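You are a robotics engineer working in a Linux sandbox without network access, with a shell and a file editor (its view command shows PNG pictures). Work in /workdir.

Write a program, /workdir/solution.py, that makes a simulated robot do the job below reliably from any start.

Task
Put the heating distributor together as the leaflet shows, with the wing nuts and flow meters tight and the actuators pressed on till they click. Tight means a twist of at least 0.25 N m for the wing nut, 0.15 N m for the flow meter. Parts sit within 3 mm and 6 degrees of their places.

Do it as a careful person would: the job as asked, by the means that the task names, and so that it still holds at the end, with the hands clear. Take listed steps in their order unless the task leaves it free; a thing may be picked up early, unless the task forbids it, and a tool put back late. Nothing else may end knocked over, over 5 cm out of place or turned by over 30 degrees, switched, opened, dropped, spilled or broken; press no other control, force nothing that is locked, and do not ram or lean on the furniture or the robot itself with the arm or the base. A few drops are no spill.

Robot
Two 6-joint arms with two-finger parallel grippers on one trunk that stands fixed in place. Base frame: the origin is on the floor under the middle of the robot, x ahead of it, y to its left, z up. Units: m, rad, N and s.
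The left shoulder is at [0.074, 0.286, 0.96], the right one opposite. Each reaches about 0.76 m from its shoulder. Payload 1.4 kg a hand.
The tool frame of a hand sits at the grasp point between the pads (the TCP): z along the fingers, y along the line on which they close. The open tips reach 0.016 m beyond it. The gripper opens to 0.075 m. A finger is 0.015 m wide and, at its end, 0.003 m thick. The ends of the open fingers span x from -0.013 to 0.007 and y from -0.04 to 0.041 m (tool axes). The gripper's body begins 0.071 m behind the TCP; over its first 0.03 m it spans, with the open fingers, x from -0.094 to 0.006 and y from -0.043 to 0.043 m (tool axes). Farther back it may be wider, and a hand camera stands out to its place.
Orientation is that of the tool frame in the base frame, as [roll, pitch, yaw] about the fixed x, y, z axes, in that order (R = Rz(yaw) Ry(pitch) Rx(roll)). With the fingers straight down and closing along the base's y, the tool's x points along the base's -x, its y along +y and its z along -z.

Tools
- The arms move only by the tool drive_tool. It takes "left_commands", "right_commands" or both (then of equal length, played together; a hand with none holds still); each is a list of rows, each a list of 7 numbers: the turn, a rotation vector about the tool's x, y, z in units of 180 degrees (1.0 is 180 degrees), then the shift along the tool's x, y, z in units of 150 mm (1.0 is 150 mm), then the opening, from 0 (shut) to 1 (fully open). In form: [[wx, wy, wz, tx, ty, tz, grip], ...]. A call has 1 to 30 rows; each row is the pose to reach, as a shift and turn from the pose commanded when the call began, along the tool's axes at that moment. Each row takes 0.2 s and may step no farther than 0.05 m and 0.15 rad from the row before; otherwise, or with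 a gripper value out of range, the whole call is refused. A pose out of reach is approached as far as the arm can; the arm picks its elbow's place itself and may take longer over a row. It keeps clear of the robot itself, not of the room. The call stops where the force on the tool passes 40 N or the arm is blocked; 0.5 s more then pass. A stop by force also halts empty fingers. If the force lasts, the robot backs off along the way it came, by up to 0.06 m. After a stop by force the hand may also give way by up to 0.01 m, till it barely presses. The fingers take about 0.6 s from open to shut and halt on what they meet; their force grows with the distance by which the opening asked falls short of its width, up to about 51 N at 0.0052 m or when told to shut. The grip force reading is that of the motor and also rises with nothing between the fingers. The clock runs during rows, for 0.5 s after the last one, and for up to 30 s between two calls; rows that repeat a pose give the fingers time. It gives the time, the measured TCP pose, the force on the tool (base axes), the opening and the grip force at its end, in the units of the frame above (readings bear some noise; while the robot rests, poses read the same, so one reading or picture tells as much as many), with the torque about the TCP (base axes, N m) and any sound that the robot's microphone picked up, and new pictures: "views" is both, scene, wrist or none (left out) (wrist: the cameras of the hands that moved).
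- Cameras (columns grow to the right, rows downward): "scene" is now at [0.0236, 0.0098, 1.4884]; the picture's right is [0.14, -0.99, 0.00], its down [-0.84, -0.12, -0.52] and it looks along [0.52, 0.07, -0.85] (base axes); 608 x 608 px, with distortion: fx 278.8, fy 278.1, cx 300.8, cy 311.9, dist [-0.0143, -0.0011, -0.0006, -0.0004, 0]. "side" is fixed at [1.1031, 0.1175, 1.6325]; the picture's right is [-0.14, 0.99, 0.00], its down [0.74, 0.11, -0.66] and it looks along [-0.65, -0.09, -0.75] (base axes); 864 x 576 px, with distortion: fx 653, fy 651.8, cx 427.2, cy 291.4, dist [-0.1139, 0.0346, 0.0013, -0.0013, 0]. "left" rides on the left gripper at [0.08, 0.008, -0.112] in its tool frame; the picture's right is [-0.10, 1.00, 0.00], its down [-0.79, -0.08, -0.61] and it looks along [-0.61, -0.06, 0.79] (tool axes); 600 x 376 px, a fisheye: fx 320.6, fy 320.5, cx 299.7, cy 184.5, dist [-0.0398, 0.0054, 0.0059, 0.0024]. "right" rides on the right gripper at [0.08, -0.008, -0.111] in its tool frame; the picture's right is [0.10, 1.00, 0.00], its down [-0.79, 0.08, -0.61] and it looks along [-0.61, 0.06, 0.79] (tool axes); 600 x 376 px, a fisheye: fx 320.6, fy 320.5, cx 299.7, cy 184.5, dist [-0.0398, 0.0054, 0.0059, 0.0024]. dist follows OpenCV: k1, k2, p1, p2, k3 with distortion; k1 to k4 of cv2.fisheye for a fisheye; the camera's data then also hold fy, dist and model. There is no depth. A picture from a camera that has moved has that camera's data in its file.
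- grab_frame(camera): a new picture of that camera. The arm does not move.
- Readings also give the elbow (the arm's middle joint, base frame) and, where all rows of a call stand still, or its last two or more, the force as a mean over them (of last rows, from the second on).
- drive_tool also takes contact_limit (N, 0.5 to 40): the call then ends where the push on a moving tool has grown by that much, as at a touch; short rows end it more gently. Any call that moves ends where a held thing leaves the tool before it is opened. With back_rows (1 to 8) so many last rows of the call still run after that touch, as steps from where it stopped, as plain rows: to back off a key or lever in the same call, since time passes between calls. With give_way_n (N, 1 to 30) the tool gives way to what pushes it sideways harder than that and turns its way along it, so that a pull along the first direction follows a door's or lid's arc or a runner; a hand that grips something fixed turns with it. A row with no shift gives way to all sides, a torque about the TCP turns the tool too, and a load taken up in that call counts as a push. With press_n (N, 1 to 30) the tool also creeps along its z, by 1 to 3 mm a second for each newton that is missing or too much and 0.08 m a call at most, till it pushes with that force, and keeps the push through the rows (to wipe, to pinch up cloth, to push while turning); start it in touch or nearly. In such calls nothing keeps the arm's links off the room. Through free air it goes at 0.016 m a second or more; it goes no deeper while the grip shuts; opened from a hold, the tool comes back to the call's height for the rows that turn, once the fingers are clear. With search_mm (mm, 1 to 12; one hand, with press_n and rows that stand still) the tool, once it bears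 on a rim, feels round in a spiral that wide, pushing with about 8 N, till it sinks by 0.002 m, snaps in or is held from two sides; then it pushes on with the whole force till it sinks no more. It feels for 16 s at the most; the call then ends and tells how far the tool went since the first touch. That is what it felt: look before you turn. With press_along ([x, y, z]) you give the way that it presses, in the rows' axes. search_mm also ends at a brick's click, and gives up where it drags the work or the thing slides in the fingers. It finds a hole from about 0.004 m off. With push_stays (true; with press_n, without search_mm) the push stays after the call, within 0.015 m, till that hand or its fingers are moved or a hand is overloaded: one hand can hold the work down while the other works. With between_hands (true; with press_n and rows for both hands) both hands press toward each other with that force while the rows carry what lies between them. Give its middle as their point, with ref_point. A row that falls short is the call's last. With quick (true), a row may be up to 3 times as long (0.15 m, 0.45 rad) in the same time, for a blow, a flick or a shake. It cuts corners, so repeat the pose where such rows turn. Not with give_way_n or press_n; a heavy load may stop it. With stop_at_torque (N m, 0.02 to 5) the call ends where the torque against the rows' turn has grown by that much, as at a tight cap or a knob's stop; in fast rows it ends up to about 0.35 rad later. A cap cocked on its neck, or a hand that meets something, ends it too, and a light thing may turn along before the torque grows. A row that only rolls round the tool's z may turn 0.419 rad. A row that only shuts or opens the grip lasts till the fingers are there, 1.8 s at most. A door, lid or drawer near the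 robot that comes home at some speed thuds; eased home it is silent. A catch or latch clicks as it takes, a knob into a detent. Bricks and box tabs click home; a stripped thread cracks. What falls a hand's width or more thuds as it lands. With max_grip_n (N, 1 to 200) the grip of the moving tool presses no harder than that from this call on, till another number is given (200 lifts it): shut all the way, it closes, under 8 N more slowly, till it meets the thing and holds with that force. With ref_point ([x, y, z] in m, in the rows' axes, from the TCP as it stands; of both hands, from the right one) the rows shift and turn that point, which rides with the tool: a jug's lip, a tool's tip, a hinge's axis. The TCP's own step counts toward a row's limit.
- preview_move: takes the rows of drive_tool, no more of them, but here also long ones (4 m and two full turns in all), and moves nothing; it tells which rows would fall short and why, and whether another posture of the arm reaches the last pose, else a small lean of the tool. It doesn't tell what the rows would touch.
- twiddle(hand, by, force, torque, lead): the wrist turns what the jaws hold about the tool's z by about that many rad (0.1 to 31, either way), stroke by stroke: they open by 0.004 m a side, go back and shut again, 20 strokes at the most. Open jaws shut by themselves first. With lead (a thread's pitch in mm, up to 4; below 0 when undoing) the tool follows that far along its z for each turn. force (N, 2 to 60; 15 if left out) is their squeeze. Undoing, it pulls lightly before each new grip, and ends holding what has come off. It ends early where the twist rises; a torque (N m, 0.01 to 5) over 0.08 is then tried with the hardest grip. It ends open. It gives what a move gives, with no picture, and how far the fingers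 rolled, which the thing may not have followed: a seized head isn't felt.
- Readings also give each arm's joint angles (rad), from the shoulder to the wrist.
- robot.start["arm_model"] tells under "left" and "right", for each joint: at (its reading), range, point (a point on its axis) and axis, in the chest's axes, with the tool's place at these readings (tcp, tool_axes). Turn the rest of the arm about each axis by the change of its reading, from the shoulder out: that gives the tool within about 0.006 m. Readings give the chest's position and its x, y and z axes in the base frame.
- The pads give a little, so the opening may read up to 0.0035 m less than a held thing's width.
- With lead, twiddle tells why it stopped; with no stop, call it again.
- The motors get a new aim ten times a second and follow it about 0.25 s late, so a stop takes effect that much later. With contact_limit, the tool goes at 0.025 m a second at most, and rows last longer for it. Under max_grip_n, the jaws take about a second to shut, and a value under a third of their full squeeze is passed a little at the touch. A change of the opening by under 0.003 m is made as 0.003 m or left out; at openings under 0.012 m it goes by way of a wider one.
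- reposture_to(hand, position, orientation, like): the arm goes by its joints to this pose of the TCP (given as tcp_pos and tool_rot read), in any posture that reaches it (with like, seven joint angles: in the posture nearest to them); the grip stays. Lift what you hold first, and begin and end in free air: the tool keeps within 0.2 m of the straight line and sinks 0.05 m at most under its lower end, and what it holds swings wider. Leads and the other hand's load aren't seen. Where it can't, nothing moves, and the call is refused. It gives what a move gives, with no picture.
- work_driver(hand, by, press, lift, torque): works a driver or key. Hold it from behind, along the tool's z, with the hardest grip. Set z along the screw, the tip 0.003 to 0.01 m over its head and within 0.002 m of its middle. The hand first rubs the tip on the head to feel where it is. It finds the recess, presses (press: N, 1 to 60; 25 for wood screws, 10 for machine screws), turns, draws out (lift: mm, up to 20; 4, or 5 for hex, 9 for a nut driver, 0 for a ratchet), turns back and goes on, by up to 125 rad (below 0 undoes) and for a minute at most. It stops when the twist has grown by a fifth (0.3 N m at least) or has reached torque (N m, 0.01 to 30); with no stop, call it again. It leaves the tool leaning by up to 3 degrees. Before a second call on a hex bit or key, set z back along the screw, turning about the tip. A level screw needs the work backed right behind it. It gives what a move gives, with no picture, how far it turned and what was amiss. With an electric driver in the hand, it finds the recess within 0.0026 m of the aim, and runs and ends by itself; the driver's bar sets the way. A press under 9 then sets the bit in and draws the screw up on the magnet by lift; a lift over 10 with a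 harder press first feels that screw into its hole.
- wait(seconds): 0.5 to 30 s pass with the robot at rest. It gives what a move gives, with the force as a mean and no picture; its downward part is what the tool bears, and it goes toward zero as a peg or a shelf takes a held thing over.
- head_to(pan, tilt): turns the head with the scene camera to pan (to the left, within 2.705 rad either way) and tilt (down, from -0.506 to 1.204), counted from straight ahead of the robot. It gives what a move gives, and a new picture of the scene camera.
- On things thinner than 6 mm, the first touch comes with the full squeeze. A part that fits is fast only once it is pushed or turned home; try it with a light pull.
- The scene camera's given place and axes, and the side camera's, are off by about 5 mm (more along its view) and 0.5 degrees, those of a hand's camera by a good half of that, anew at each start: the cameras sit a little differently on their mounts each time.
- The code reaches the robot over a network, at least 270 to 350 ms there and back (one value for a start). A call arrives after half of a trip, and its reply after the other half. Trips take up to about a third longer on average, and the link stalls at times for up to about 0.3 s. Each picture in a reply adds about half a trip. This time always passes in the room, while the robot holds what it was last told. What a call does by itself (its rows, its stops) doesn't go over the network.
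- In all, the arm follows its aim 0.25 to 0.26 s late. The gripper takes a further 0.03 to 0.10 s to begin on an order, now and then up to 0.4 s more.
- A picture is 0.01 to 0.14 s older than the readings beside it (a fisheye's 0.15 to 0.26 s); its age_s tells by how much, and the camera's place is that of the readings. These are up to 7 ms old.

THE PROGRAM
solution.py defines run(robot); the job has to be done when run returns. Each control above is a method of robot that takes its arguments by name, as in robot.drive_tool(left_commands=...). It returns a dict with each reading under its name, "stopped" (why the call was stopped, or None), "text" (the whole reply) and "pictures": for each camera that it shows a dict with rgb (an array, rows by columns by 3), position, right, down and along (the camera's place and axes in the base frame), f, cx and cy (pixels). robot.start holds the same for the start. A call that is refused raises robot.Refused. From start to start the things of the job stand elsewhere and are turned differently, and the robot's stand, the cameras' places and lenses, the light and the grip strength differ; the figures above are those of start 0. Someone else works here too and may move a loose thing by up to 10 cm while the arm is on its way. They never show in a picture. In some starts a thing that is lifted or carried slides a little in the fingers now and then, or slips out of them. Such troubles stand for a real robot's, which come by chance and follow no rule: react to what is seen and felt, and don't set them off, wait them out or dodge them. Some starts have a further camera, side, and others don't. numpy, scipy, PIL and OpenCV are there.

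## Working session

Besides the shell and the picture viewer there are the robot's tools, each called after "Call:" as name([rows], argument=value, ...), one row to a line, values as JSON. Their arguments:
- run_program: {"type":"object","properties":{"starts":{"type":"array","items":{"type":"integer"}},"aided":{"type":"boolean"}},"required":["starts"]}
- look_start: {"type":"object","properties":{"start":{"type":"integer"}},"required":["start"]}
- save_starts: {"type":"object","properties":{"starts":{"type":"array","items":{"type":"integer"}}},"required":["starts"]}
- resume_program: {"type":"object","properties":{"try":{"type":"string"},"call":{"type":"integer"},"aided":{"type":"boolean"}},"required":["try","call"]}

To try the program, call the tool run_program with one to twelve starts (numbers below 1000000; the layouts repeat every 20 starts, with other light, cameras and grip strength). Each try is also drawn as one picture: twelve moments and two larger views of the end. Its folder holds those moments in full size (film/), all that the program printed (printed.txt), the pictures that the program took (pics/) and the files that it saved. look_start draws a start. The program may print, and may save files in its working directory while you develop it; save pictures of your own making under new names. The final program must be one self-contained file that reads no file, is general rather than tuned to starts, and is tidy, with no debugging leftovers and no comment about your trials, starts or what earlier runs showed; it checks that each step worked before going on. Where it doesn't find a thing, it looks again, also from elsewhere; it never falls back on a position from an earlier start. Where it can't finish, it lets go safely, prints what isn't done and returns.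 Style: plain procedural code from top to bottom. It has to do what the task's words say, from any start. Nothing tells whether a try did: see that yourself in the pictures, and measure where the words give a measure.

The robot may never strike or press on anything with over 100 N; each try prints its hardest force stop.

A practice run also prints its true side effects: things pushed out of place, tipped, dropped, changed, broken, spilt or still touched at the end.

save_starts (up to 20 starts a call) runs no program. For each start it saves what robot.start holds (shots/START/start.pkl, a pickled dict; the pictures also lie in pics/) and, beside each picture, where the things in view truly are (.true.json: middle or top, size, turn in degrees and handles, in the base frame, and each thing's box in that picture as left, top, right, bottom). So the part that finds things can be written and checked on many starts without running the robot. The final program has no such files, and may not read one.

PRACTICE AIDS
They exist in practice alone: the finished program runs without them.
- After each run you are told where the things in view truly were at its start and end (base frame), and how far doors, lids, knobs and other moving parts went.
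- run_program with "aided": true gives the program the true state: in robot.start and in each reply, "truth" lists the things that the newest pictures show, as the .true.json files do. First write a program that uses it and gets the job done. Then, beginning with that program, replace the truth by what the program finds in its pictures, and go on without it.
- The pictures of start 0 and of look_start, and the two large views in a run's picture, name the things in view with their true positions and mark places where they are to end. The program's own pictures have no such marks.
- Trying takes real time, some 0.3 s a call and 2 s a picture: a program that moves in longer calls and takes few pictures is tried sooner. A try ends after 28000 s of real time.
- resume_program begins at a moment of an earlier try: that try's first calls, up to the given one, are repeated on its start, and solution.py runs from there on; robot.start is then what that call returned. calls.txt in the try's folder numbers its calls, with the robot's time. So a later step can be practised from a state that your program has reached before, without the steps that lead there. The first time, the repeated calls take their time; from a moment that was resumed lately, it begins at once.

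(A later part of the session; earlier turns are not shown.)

```bash
cd /workdir; ls; wc -l src/*.py
```

```text
b1.pkl
b1.py
b2.py
b3.py
build.py
bundle.py
c1.py
c2.py
c3.py
c4.py
c5.pkl
c5.py
c6.py
c7.pkl
c7.py
c8.pkl
c8.py
cal.pkl
cam0.py
d1.py
d2.pkl
d2.py
d3.py
d3_0.pkl
d3_1.pkl
ds.pkl
ds.py
dump.py
e1.py
e2.py
e3.py
ed1.py
ed2.py
ed3.py
ed4.py
ed5.py
ed6.py
exp.py
exp_316.py
exp_abc.py
exp_drift.py
exp_flip.py
exp_full.py
exp_u.py
exp_x.py
final.py
final_c11b.py
final_c14a.py
g1.py
g2.py
g3.py
g4.py
g5.py
g6.py
g7.py
g8.py
g9.py
h1.py
h1_0.pkl
h1_1.pkl
h2.py
h3.py
h4.py
h5.py
h6.py
id1.py
id2.py
id3.py
k.py
k1.py
kd.py
kin.py
kin.sh
kin.txt
lg.sh
lib0.py
log.txt
n1.py
n2.py
nutv.py
off.py
pan.py
pecks.pkl
picks.py
pics
pl.py
q1.py
r1.py
r2.py
r3.py
rl.sh
runs
s1.py
s2.py
s3.py
s4.py
s5.py
s6.py
s7.py
sheet.py
shots
solution.py
src
src_c10a
src_c11a
src_c11b
src_c12_pre
src_c12a
src_c13a
src_c14a
src_c7
src_c9a
start0
sub.py
sv.py
t.py
t1.py
t1.txt
t2.py
t2.txt
t3.py
t_210.py
t_308.py
t_blk.py
t_dark.py
t_flip.py
t_gent.py
t_head.py
t_lay.py
t_lean.py
t_lean2.py
t_lev.py
t_loc.py
t_mv.py
t_peck.py
t_post.py
t_press.py
t_side.py
t_side2.py
t_stale.py
t_stock.py
t_surv.py
t_surv2.py
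t_tab.py
t_tab2.py
t_up.py
t_wb.py
t_wb2.py
v
vis0.py
woods.pkl
z1.py
z2.py
    83 src/dev.py
   353 src/p1_base.py
   170 src/p2_shapes.py
   204 src/p3_vision.py
    81 src/p3b_match.py
   293 src/p3c_find.py
   160 src/p4_plan.py
   177 src/p5_calib.py
   279 src/p6_carry.py
   358 src/p7_skills.py
   174 src/p8_screw.py
   282 src/p9_job.py
  2614 total
```

```bash
cd /workdir; cat src/p6_carry.py
```

```text
# ---------------------------------------------------------------- planning grasps

TIPS = np.array([[0.0059, 0, 0.016], [-0.0075, 0, 0.0145]])
# For each small part, lying and standing: how far up its axis it is held, how deep the fingertips go, and its width.
HOLDS = {'nut': ((0.0145, 0.0075, 0.041), (0.0055, 0.004, 0.016)), 'meter': ((0.026, 0.009, 0.026), (0.025, 0.007, 0.026)),
         'actuator': ((0.033, 0.01, 0.04), (0.033, 0.012, 0.04))}
# Points by which a part may be pinched just to move it, the best first.
PINCHES = {'nut': [0.011 * Z], 'meter': [0.03 * Z, 0.046 * Z, 0.057 * Z, 0.006 * Z], 'actuator': [0.026 * Z, 0.04 * Z, 0.009 * Z],
           'strap': [0.012 * Z + y * Y for y in (0, 0.035, -0.035, 0.065, -0.065)]}
AZIMUTHS = np.arange(12) * np.pi / 6
ROLLING_ROOM = 0.026


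def tip_pose(point, rotation):
    """Tool pose with the fingertips' lowest corner at a point."""
    return pose(point - rotation @ min(TIPS, key=lambda tip: (rotation @ tip)[2]), rotation)


def pad_pose(contact, rotation, depth):
    """Tool pose with a point well inside the pads, and the fingertips `depth` below it."""
    down = -rotation[2]
    spots = [np.array([x, 0, ((TIPS @ down).max() - depth - x * down[0]) / down[2]]) for x in np.arange(0.003, -0.009, -0.001)]
    spot = max(spots, key=lambda p: min(0.006, 0.0062 - p[0], 0.0153 + 0.11 * p[0] - p[2], 0.81 * p[0] - 0.585 * p[2] + 0.0146))
    return pose(contact - rotation @ spot, rotation)


def new_grasp(tool, width, cost, rough=False, fits=True):
    """A way to hold a thing: the tool in its frame, and its width. `fits`: whether it will do for fitting the thing."""
    return SimpleNamespace(tool=tool, width=width, cost=cost, rough=rough, fits=fits and not rough,
                           corners=apply(tool, hand_corners(round(width + 0.011, 3))))


@functools.lru_cache(None)
def grasps(kind, posture):
    """The grasps that suit a kind in a posture."""
    frame, found = postures(kind)[posture], []
    for tilt, turn in itertools.product(np.radians(np.arange(-55, 61, 5)), (0, np.pi)):
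        if kind in BARS and posture:
            tools = [pose(rotation=frame.T) @ tip_pose(np.array([x, 0, -0.004]), pointing(turn, tilt))
                     for x in np.arange(-0.033, -0.016, 0.001)]
            found.append(max((new_grasp(tool, 0.034, abs(tilt), fits=False) for tool in tools), key=lambda grasp: leeway(kind, grasp)))
        elif kind in BARS:
            found.append(new_grasp(tip_pose(np.array([-0.012, 0, -0.01]), pointing(turn, tilt)), 0.034, abs(tilt)))
            for skew in (0, 0.25, -0.25, 0.5, -0.5):
                point = Z * 0.0185 + 0.003 * np.sign(tilt + 0.1) * spin(2, turn + np.pi / 2 + skew)[:, 0]
                tool = tip_pose(point, pointing(turn + np.pi / 2 + skew, tilt))
                found.append(new_grasp(tool, 0.027, 4 + 2 * abs(tilt) + 8 * abs(skew)))
        elif kind == 'strap' and posture:
            for end in (-0.0745, 0.0745):
                contact, depth, width = (((0, end, -0.009), 0.005, 0.022), ((0.0075, end, 0.002), 0.009, 0.015))[posture - 1]
                tool = pose(rotation=frame.T) @ pad_pose(np.array(contact), pointing(turn + np.pi / 2, tilt), depth)
                found.append(new_grasp(tool, width, 0, fits=False))
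        elif kind == 'strap':
            for along, lean in itertools.product((-0.045, 0, 0.045), (0, 0.12, -0.12, 0.24, -0.24, 0.36, -0.36)):
                rotation = pointing(turn + np.pi / 2, tilt)
                tool = tip_pose(np.array([0, along + 0.008 * rotation[1, 2], -0.0095 + 0.007 * abs(lean)]), rotation)
                cost = 0.5 * abs(tilt) + 30 * abs(along) + 8 * abs(lean) + 180 * abs(lean) ** 3
                found.append(new_grasp(pose(0.0135 * Z, spin(1, lean)) @ tool, 0.022, cost))
        else:
            along, depth, width = HOLDS[kind][posture == 1]
            contact = frame[:, 2] * along
            depth = min(depth, contact[2] - (SHAPES[kind].triangles @ frame[2]).min() - 0.0005)
            tool = pose(rotation=frame.T) @ pad_pose(contact, pointing(turn, tilt), depth)
            found.append(new_grasp(tool, width, 0, fits=kind != 'nut' or posture == 1))
    return [grasp for grasp in found if leeway(kind, grasp) > 0]


def leeway(kind, grasp):
    """The room between the open hand and the very thing that it is about to take."""
    points, room = hand_points(grasp.width + 0.011)
    return spare(SHAPES[kind], apply(grasp.tool, points), room) + 0.0015


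def span(kind, relative):
    """The least and greatest y of what a thing at a pose in the tool frame has between the fingers."""
    points = apply(relative, load_points(kind))
    between = points[(points[:, 0] < 0.01) & (points[:, 0] > 0.7 * points[:, 2] - 0.023) & (points[:, 2] < 0.02), 1]
    return between.min(initial=0), between.max(initial=0)


def pinches(hand, thing, where):
    """Rough grasps of a thing as it lies, askew or by one end: good enough to bring it within easier reach.

    A wing nut is only pinched about square: by its wings, or by the faces of its hub above them. A hand that leans
    sideways keeps toward its upper finger, to leave the lower one room above the table.
    """
    kind, lying, options, found = thing.kind, abs(where[2, 2]) < 0.7, [], []
    leans = np.arange(-48, 49, 4) if kind == 'meter' and lying else (0, 7, -7, 14, -14)
    angles = np.radians(list(itertools.product(np.arange(0, 360, 5), leans, np.arange(-60, 41, 2))))
    angles = angles[(np.abs(np.sin(2 * angles[:, 0])) < 0.6) | (kind != 'nut')]
    angles = angles[(np.abs(np.sin(angles[:, 0])) < 0.45) | (np.abs(angles[:, 1]) < 0.25)]
    axis, skew = heading(where[:3, 1 if kind == 'strap' else 2 if lying else 0]), np.abs(np.sin(angles[:, :1]))
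    tools = np.tile(np.eye(4), (len(angles), 1, 1))
    tools[:, :3, :3] = Rotation.from_euler('ZXY', angles + [axis, 0, 0]).as_matrix() @ pointing(0)
    awkward = 4 + 4 * np.abs(np.sin(2 * angles[:, 0])) + 2 * skew[:, 0] + np.minimum(8 * np.abs(angles[:, 1]), 2)
    for point, (grip, shallow) in itertools.product(PINCHES[kind], (((-0.001, 0, 0.009), 0), ((0.002, 0, 0.0125), 2))):
        contact = np.where((skew > 0.9) & (kind == 'nut' and lying), apply(where, 0.0046 * Z) + 0.008 * Z, apply(where, point))
        tools[:, :3, 3] = contact - tools[:, :3, :3] @ grip + 0.0045 * tools[:, 2, 1:2] * tools[:, :3, 1]
        costs = awkward + shallow + 80 * np.linalg.norm(point - PINCHES[kind][0])
        order = costs + reach_cost(hand, tools, 0.04)
        above = (tools[:, 2, :3] @ hand_corners(0.03).T).min(1) + tools[:, 2, 3] > TABLE - 0.002
        options += [(order[k], costs[k], tools[k].copy()) for k in np.nonzero(np.isfinite(order) & above)[0]]
    for _, cost, tool in sorted((options[k] for k in S.random.permutation(len(options))[:3000]), key=lambda option: option[0]):
        low, high = span(kind, inverse(tool) @ where)
        grasp = new_grasp(inverse(where) @ tool @ pose(Y * ((low + high) / 2 + 0.0045 * tool[2, 1])), high - low, cost, rough=True)
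        if grasp.width < 0.066 and np.isfinite(reach_cost(hand, where @ grasp.tool, 0.04)) and leeway(kind, grasp) > 0:
            found.append((min(0.003, room_for(hand, grasp, thing, where, grasp.width + 0.011)), grasp))
        if sum(room == 0.003 for room, _ in found) == 12:
            break
    return [grasp for room, grasp in sorted(found, key=lambda pair: -pair[0])[:12] if room >= 0]


def reach_cost(hand, tools, least=0.08):
    """The cost of having a hand at tool poses and just above them: high near the joints' limits and where it failed."""
    margin = np.minimum(slack(hand, solve_many(hand, tools)), slack(hand, solve_many(hand, lifted(tools, 0.035))))
    cost = np.where(margin > least, np.maximum(0, 0.4 - margin) / 0.3, np.inf)
    for tool in S.arm[hand].failures:
        close = np.linalg.norm(tools[..., :3, 3] - tool[:3, 3], axis=-1) < 0.07
        cost = cost + 3 * (close & ((tools[..., :3, :3] * tool[:3, :3]).sum((-1, -2)) > 2.96))
    return cost


def room_for(hand, grasp, thing, where, width):
    """Spare room for the arm that takes or leaves a thing at a pose. A rough pinch may use up some of the margin."""
    tool, least = where @ grasp.tool, 1.0
    for stage in (tool, backed(tool, 0.02), backed(tool, 0.04), lifted(tool, 0.018), lifted(tool, 0.035)):
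        q = solve_many(hand, stage)
        points, room = arm_points(hand, q, min(width, 0.075))
        if slack(hand, q) < 0.03 or (points[:, 2] - room).min() < TABLE - 0.002:
            return -1.0
        least = min(least, gap(points, room - 0.003 * grasp.rough, [thing], 0.008, 0))
        if least < 0:
            break
    return least


def laid_down(kind, posture):
    """The posture in which a thing is laid down flat; a wing nut that stands on its wings is tipped onto its hub."""
    return {1: 0, 5: 2}.get(posture, posture) if kind == 'nut' else 0


def stopovers(thing, goal, shunned):
    """Poses in which a thing may be left for a new grasp.

    Each comes with its cost, its pose once it is let go, and a key that is the same for all that end up alike.
    """
    kind, posture, stops = thing.kind, posture_of(thing.kind, thing.pose), []
    for number, (spot, cost) in enumerate(free_spots(thing, shunned)):
        cost += np.linalg.norm(spot - middle(thing)) + np.linalg.norm(spot - goal)
        for azimuth in AZIMUTHS:
            flat = laid(kind, spot, azimuth, laid_down(kind, posture))
            stops.append((flat, cost + (kind == 'nut'), flat, (number, azimuth, 0)))
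            for pitch in {'nut': (0, 0.25, 0.5), 'meter': (0,), 'actuator': (0,)}.get(kind, ()):
                tipped = set_on(thing.shape, spin(2, azimuth) @ spin(0, pitch), spot, TABLE)
                stops.append((tipped, cost + 2 * pitch + (kind == 'meter'), laid(kind, spot, azimuth, 1),
                              (number, azimuth * (kind == 'nut'), 1)))
            if posture not in (laid_down(kind, posture), int(kind in SMALL)):
                unchanged = laid(kind, spot, azimuth, posture)
                stops.append((unchanged, cost + (kind in SMALL), unchanged, (number, azimuth, 2)))
                for pitch in (0.7, 0.85, 1.0, 1.15) if kind == 'strap' else ():
                    leaning = flat @ pose(-0.077 * Y, spin(0, pitch)) @ pose(0.077 * Y)
                    stops.append((leaning, cost + 6 * pitch, flat, (number, azimuth, 0)))
    return stops + cradles(posture) if kind in BARS and shunned is None else stops


def cradles(posture):
    """Stopovers on the rest, where a bar that is set down on a lower edge rolls upright."""
    stops = []
    for along, side, turn in itertools.product((0, -0.012, 0.012), (-0.044, 0.044), (0, np.pi)):
        upright = things_of('rest')[0].pose @ pose((along, side, 0.051), spin(2, turn))
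        for roll in (0, 0.25, -0.25, 0.35, -0.35, 0.45, -0.45, 0.55, -0.55, 0.62, -0.62, 0.69, -0.69):
            edge, cost = np.array([0, -0.0145 * np.sign(roll), -0.017]), 1 + 6 * roll ** 2 + 80 * abs(along) + 30 * max(0, abs(roll) - 0.55)
            stops.append((upright @ pose(edge, spin(0, roll)) @ pose(-edge), cost, upright, (along, side, turn)))
        if posture and not along:
            lying = upright @ pose(rotation=postures('red bar')[posture])
            stops.append((lying, 1, lying, (along, side, turn, posture)))
    return stops


def plan_carry(thing, goals, shunned=None):
    """The first step of the cheapest way to bring a thing to one of the goals, laying it down between grasps.

    Without goals, any place on the table will do that is far from the shunned points.
    """
    kind, where = thing.kind, settled(thing.kind, thing.pose)
    posture = posture_of(kind, where)
    turns = AZIMUTHS if kind in SMALL[1:] and posture else [0, 0.25, -0.25] if kind == 'strap' and not posture else [0]
    starts = [turned_about(where, centre_of(thing.shape, where), turn) for turn in turns]
    families = {posture, laid_down(kind, posture), int(kind in SMALL)}
    ways = [(hand, grasp) for hand in HANDS for family in families for grasp in grasps(kind, family)]
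    plan = cheapest_way(thing, starts, goals, [], ways) if goals else None
    if plan is None or plan.cost > 9.5:
        stops = stopovers(thing, (goals + [where])[0][:3, 3], shunned)
        plan = cheapest_way(thing, starts, goals, stops, ways)
        if (plan is None or plan.cost > 24) and kind in PINCHES:
            ways += [(hand, grasp) for hand in HANDS for grasp in pinches(hand, thing, where)]
            plan = cheapest_way(thing, starts, goals, stops, ways)
    return plan


def way_costs(thing, poses, ends, hand, grasp):
    """What it costs to take or leave a thing with a grasp in each of the poses, obstacles aside."""
    cost, tools = np.full(len(poses), np.inf), poses @ grasp.tool
    usable = (poses[:, 2, :3] @ grasp.corners.T).min(1) + poses[:, 2, 3] > TABLE - 0.002
    usable[ends] &= grasp.fits
    if grasp.fits and thing.kind in BARS:
        usable &= poses[:, 2, 2] > 0.975
    if grasp.rough:
        usable &= poses[:, 2, :3] @ poses[0, 2, :3] > 0.99
        usable[1:ends.stop] = False
    cost[usable] = 2 + grasp.cost / 2 + reach_cost(hand, tools[usable], 0.04 if grasp.rough else 0.08)
    tilt, glance = np.arccos(np.clip(-tools[ends, 2, :3] @ np.array([Z, (-0.61, 0, 0.79)]).T, -1, 1)).T
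    cost[ends] += 20 * np.maximum(0, tilt - 0.9) + 6 * np.maximum(0, glance - 1.0)
    return cost


def cheapest_steps(cost, first, toll, group, restful, last, count):
    """The cheapest chain of up to `count` carries as (way, pose) pairs, the first pair first, and its cost.

    `cost` is by way and pose; `first`, `toll` and `last` are what it costs to begin at, stop at and end at each pose.
    A thing left at a pose may be taken up again at the restful poses of the same group.
    """
    total, origin, steps, poses = first, np.arange(len(first)), [], np.arange(len(first))
    for _ in range(count):
        source = (total + cost).argmin(1)
        taken = total[source] + cost[range(len(cost)), source]
        live = np.append(np.nonzero(np.isfinite(taken))[0], 0)
        way = live[(taken[live, None] + cost[live]).argmin(0)]
        total = taken[way] + cost[way, poses] + toll
        steps.append((total + last, source, way, origin))
        order, best = np.argsort(-total), np.zeros(group.max() + 1, int)
        best[group[order]] = order
        origin = best[group]
        total = np.where(restful, total[origin], np.inf).astype(np.float32)
    number = int(np.argmin([step[0].min() for step in steps]))
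    at, used = steps[number][0].argmin(), []
    for _, source, way, origin in steps[number::-1]:
        used = [(way[at], source[way[at]]), (way[at], at)] + used
        at = origin[source[way[at]]]
    return used, steps[number][0].min()


def cheapest_way(thing, starts, goals, stops, ways):
    """Search over ways to hold a thing and poses to leave it in; room is checked where the best chain so far needs it."""
    poses, ends = np.array(starts + goals + [stop[0] for stop in stops]), slice(len(starts), len(starts) + len(goals))
    keys, opening_at, free = {}, {}, {}
    group = np.array([keys.setdefault(key, len(keys)) for key in list(range(ends.stop)) + [stop[3] for stop in stops]])
    toll = np.r_[np.zeros(ends.stop), [stop[1] for stop in stops]]
    restful = np.array([False] * ends.stop + [np.abs(stop[0] - stop[2]).max() < 1e-6 for stop in stops])
    first, last = np.full((2, len(poses)), np.inf, np.float32)
    first[:ends.start] = [6 * apart(starts[0], start)[1] * (thing.kind == 'strap') for start in starts]
    last[ends if goals else slice(ends.stop, None)] = [250 * (1 - goal[2, 2]) for goal in goals] or 0
    cost = np.array([way_costs(thing, poses, ends, *way) for way in ways], np.float32)
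    for _ in range(400):
        used, total = cheapest_steps(cost, first, toll, group, restful, last, 4 if goals and stops else 1)
        if not np.isfinite(total):
            break
        if all(pair in opening_at for pair in used):
            (k, start), (_, end) = used[:2]
            return SimpleNamespace(hand=ways[k][0], grasp=ways[k][1], turn=inverse(starts[0]) @ starts[start], goal=poses[end],
                                   width=opening_at[k, start], rest=stops[end - ends.stop][2] if end >= ends.stop else None,
                                   steps=len(used) // 2, cost=total)
        for at in {at for _, at in used if at >= ends.stop} - set(free):
            free[at] = lies_free(thing, poses[at])
            cost[:, at] += 0 if free[at] else np.inf
        for k, at in {(k, at) for way, at in used for k in range(max(0, way - 4), min(len(ways), way + 5))} - set(opening_at):
            (hand, grasp), room = ways[k], -1
            held = grasp.width + (0.008 * first[at] if at < ends.start else 0)
            extras = ((0.008, 0),) if ends.start <= at < ends.stop else ((0.018, 0), (0.011, 2))
            for extra, penalty in ((ROLLING_ROOM, 0),) if thing.kind in BARS and at >= ends.stop and not restful[at] else extras:
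                if room < 0.002 and np.isfinite(cost[k, at]):
                    room, opening_at[k, at] = room_for(hand, grasp, thing, poses[at], held + extra), min(0.075, held + extra)
                    added = np.inf if room < 0 else penalty + 5 * (1 - room / 0.008) ** 2
            if (k, at) in opening_at:
                cost[k, at] += added
                cost[k, ends.stop:] += 0.05 * min(added, 1) * (at >= ends.stop)
    return None
```

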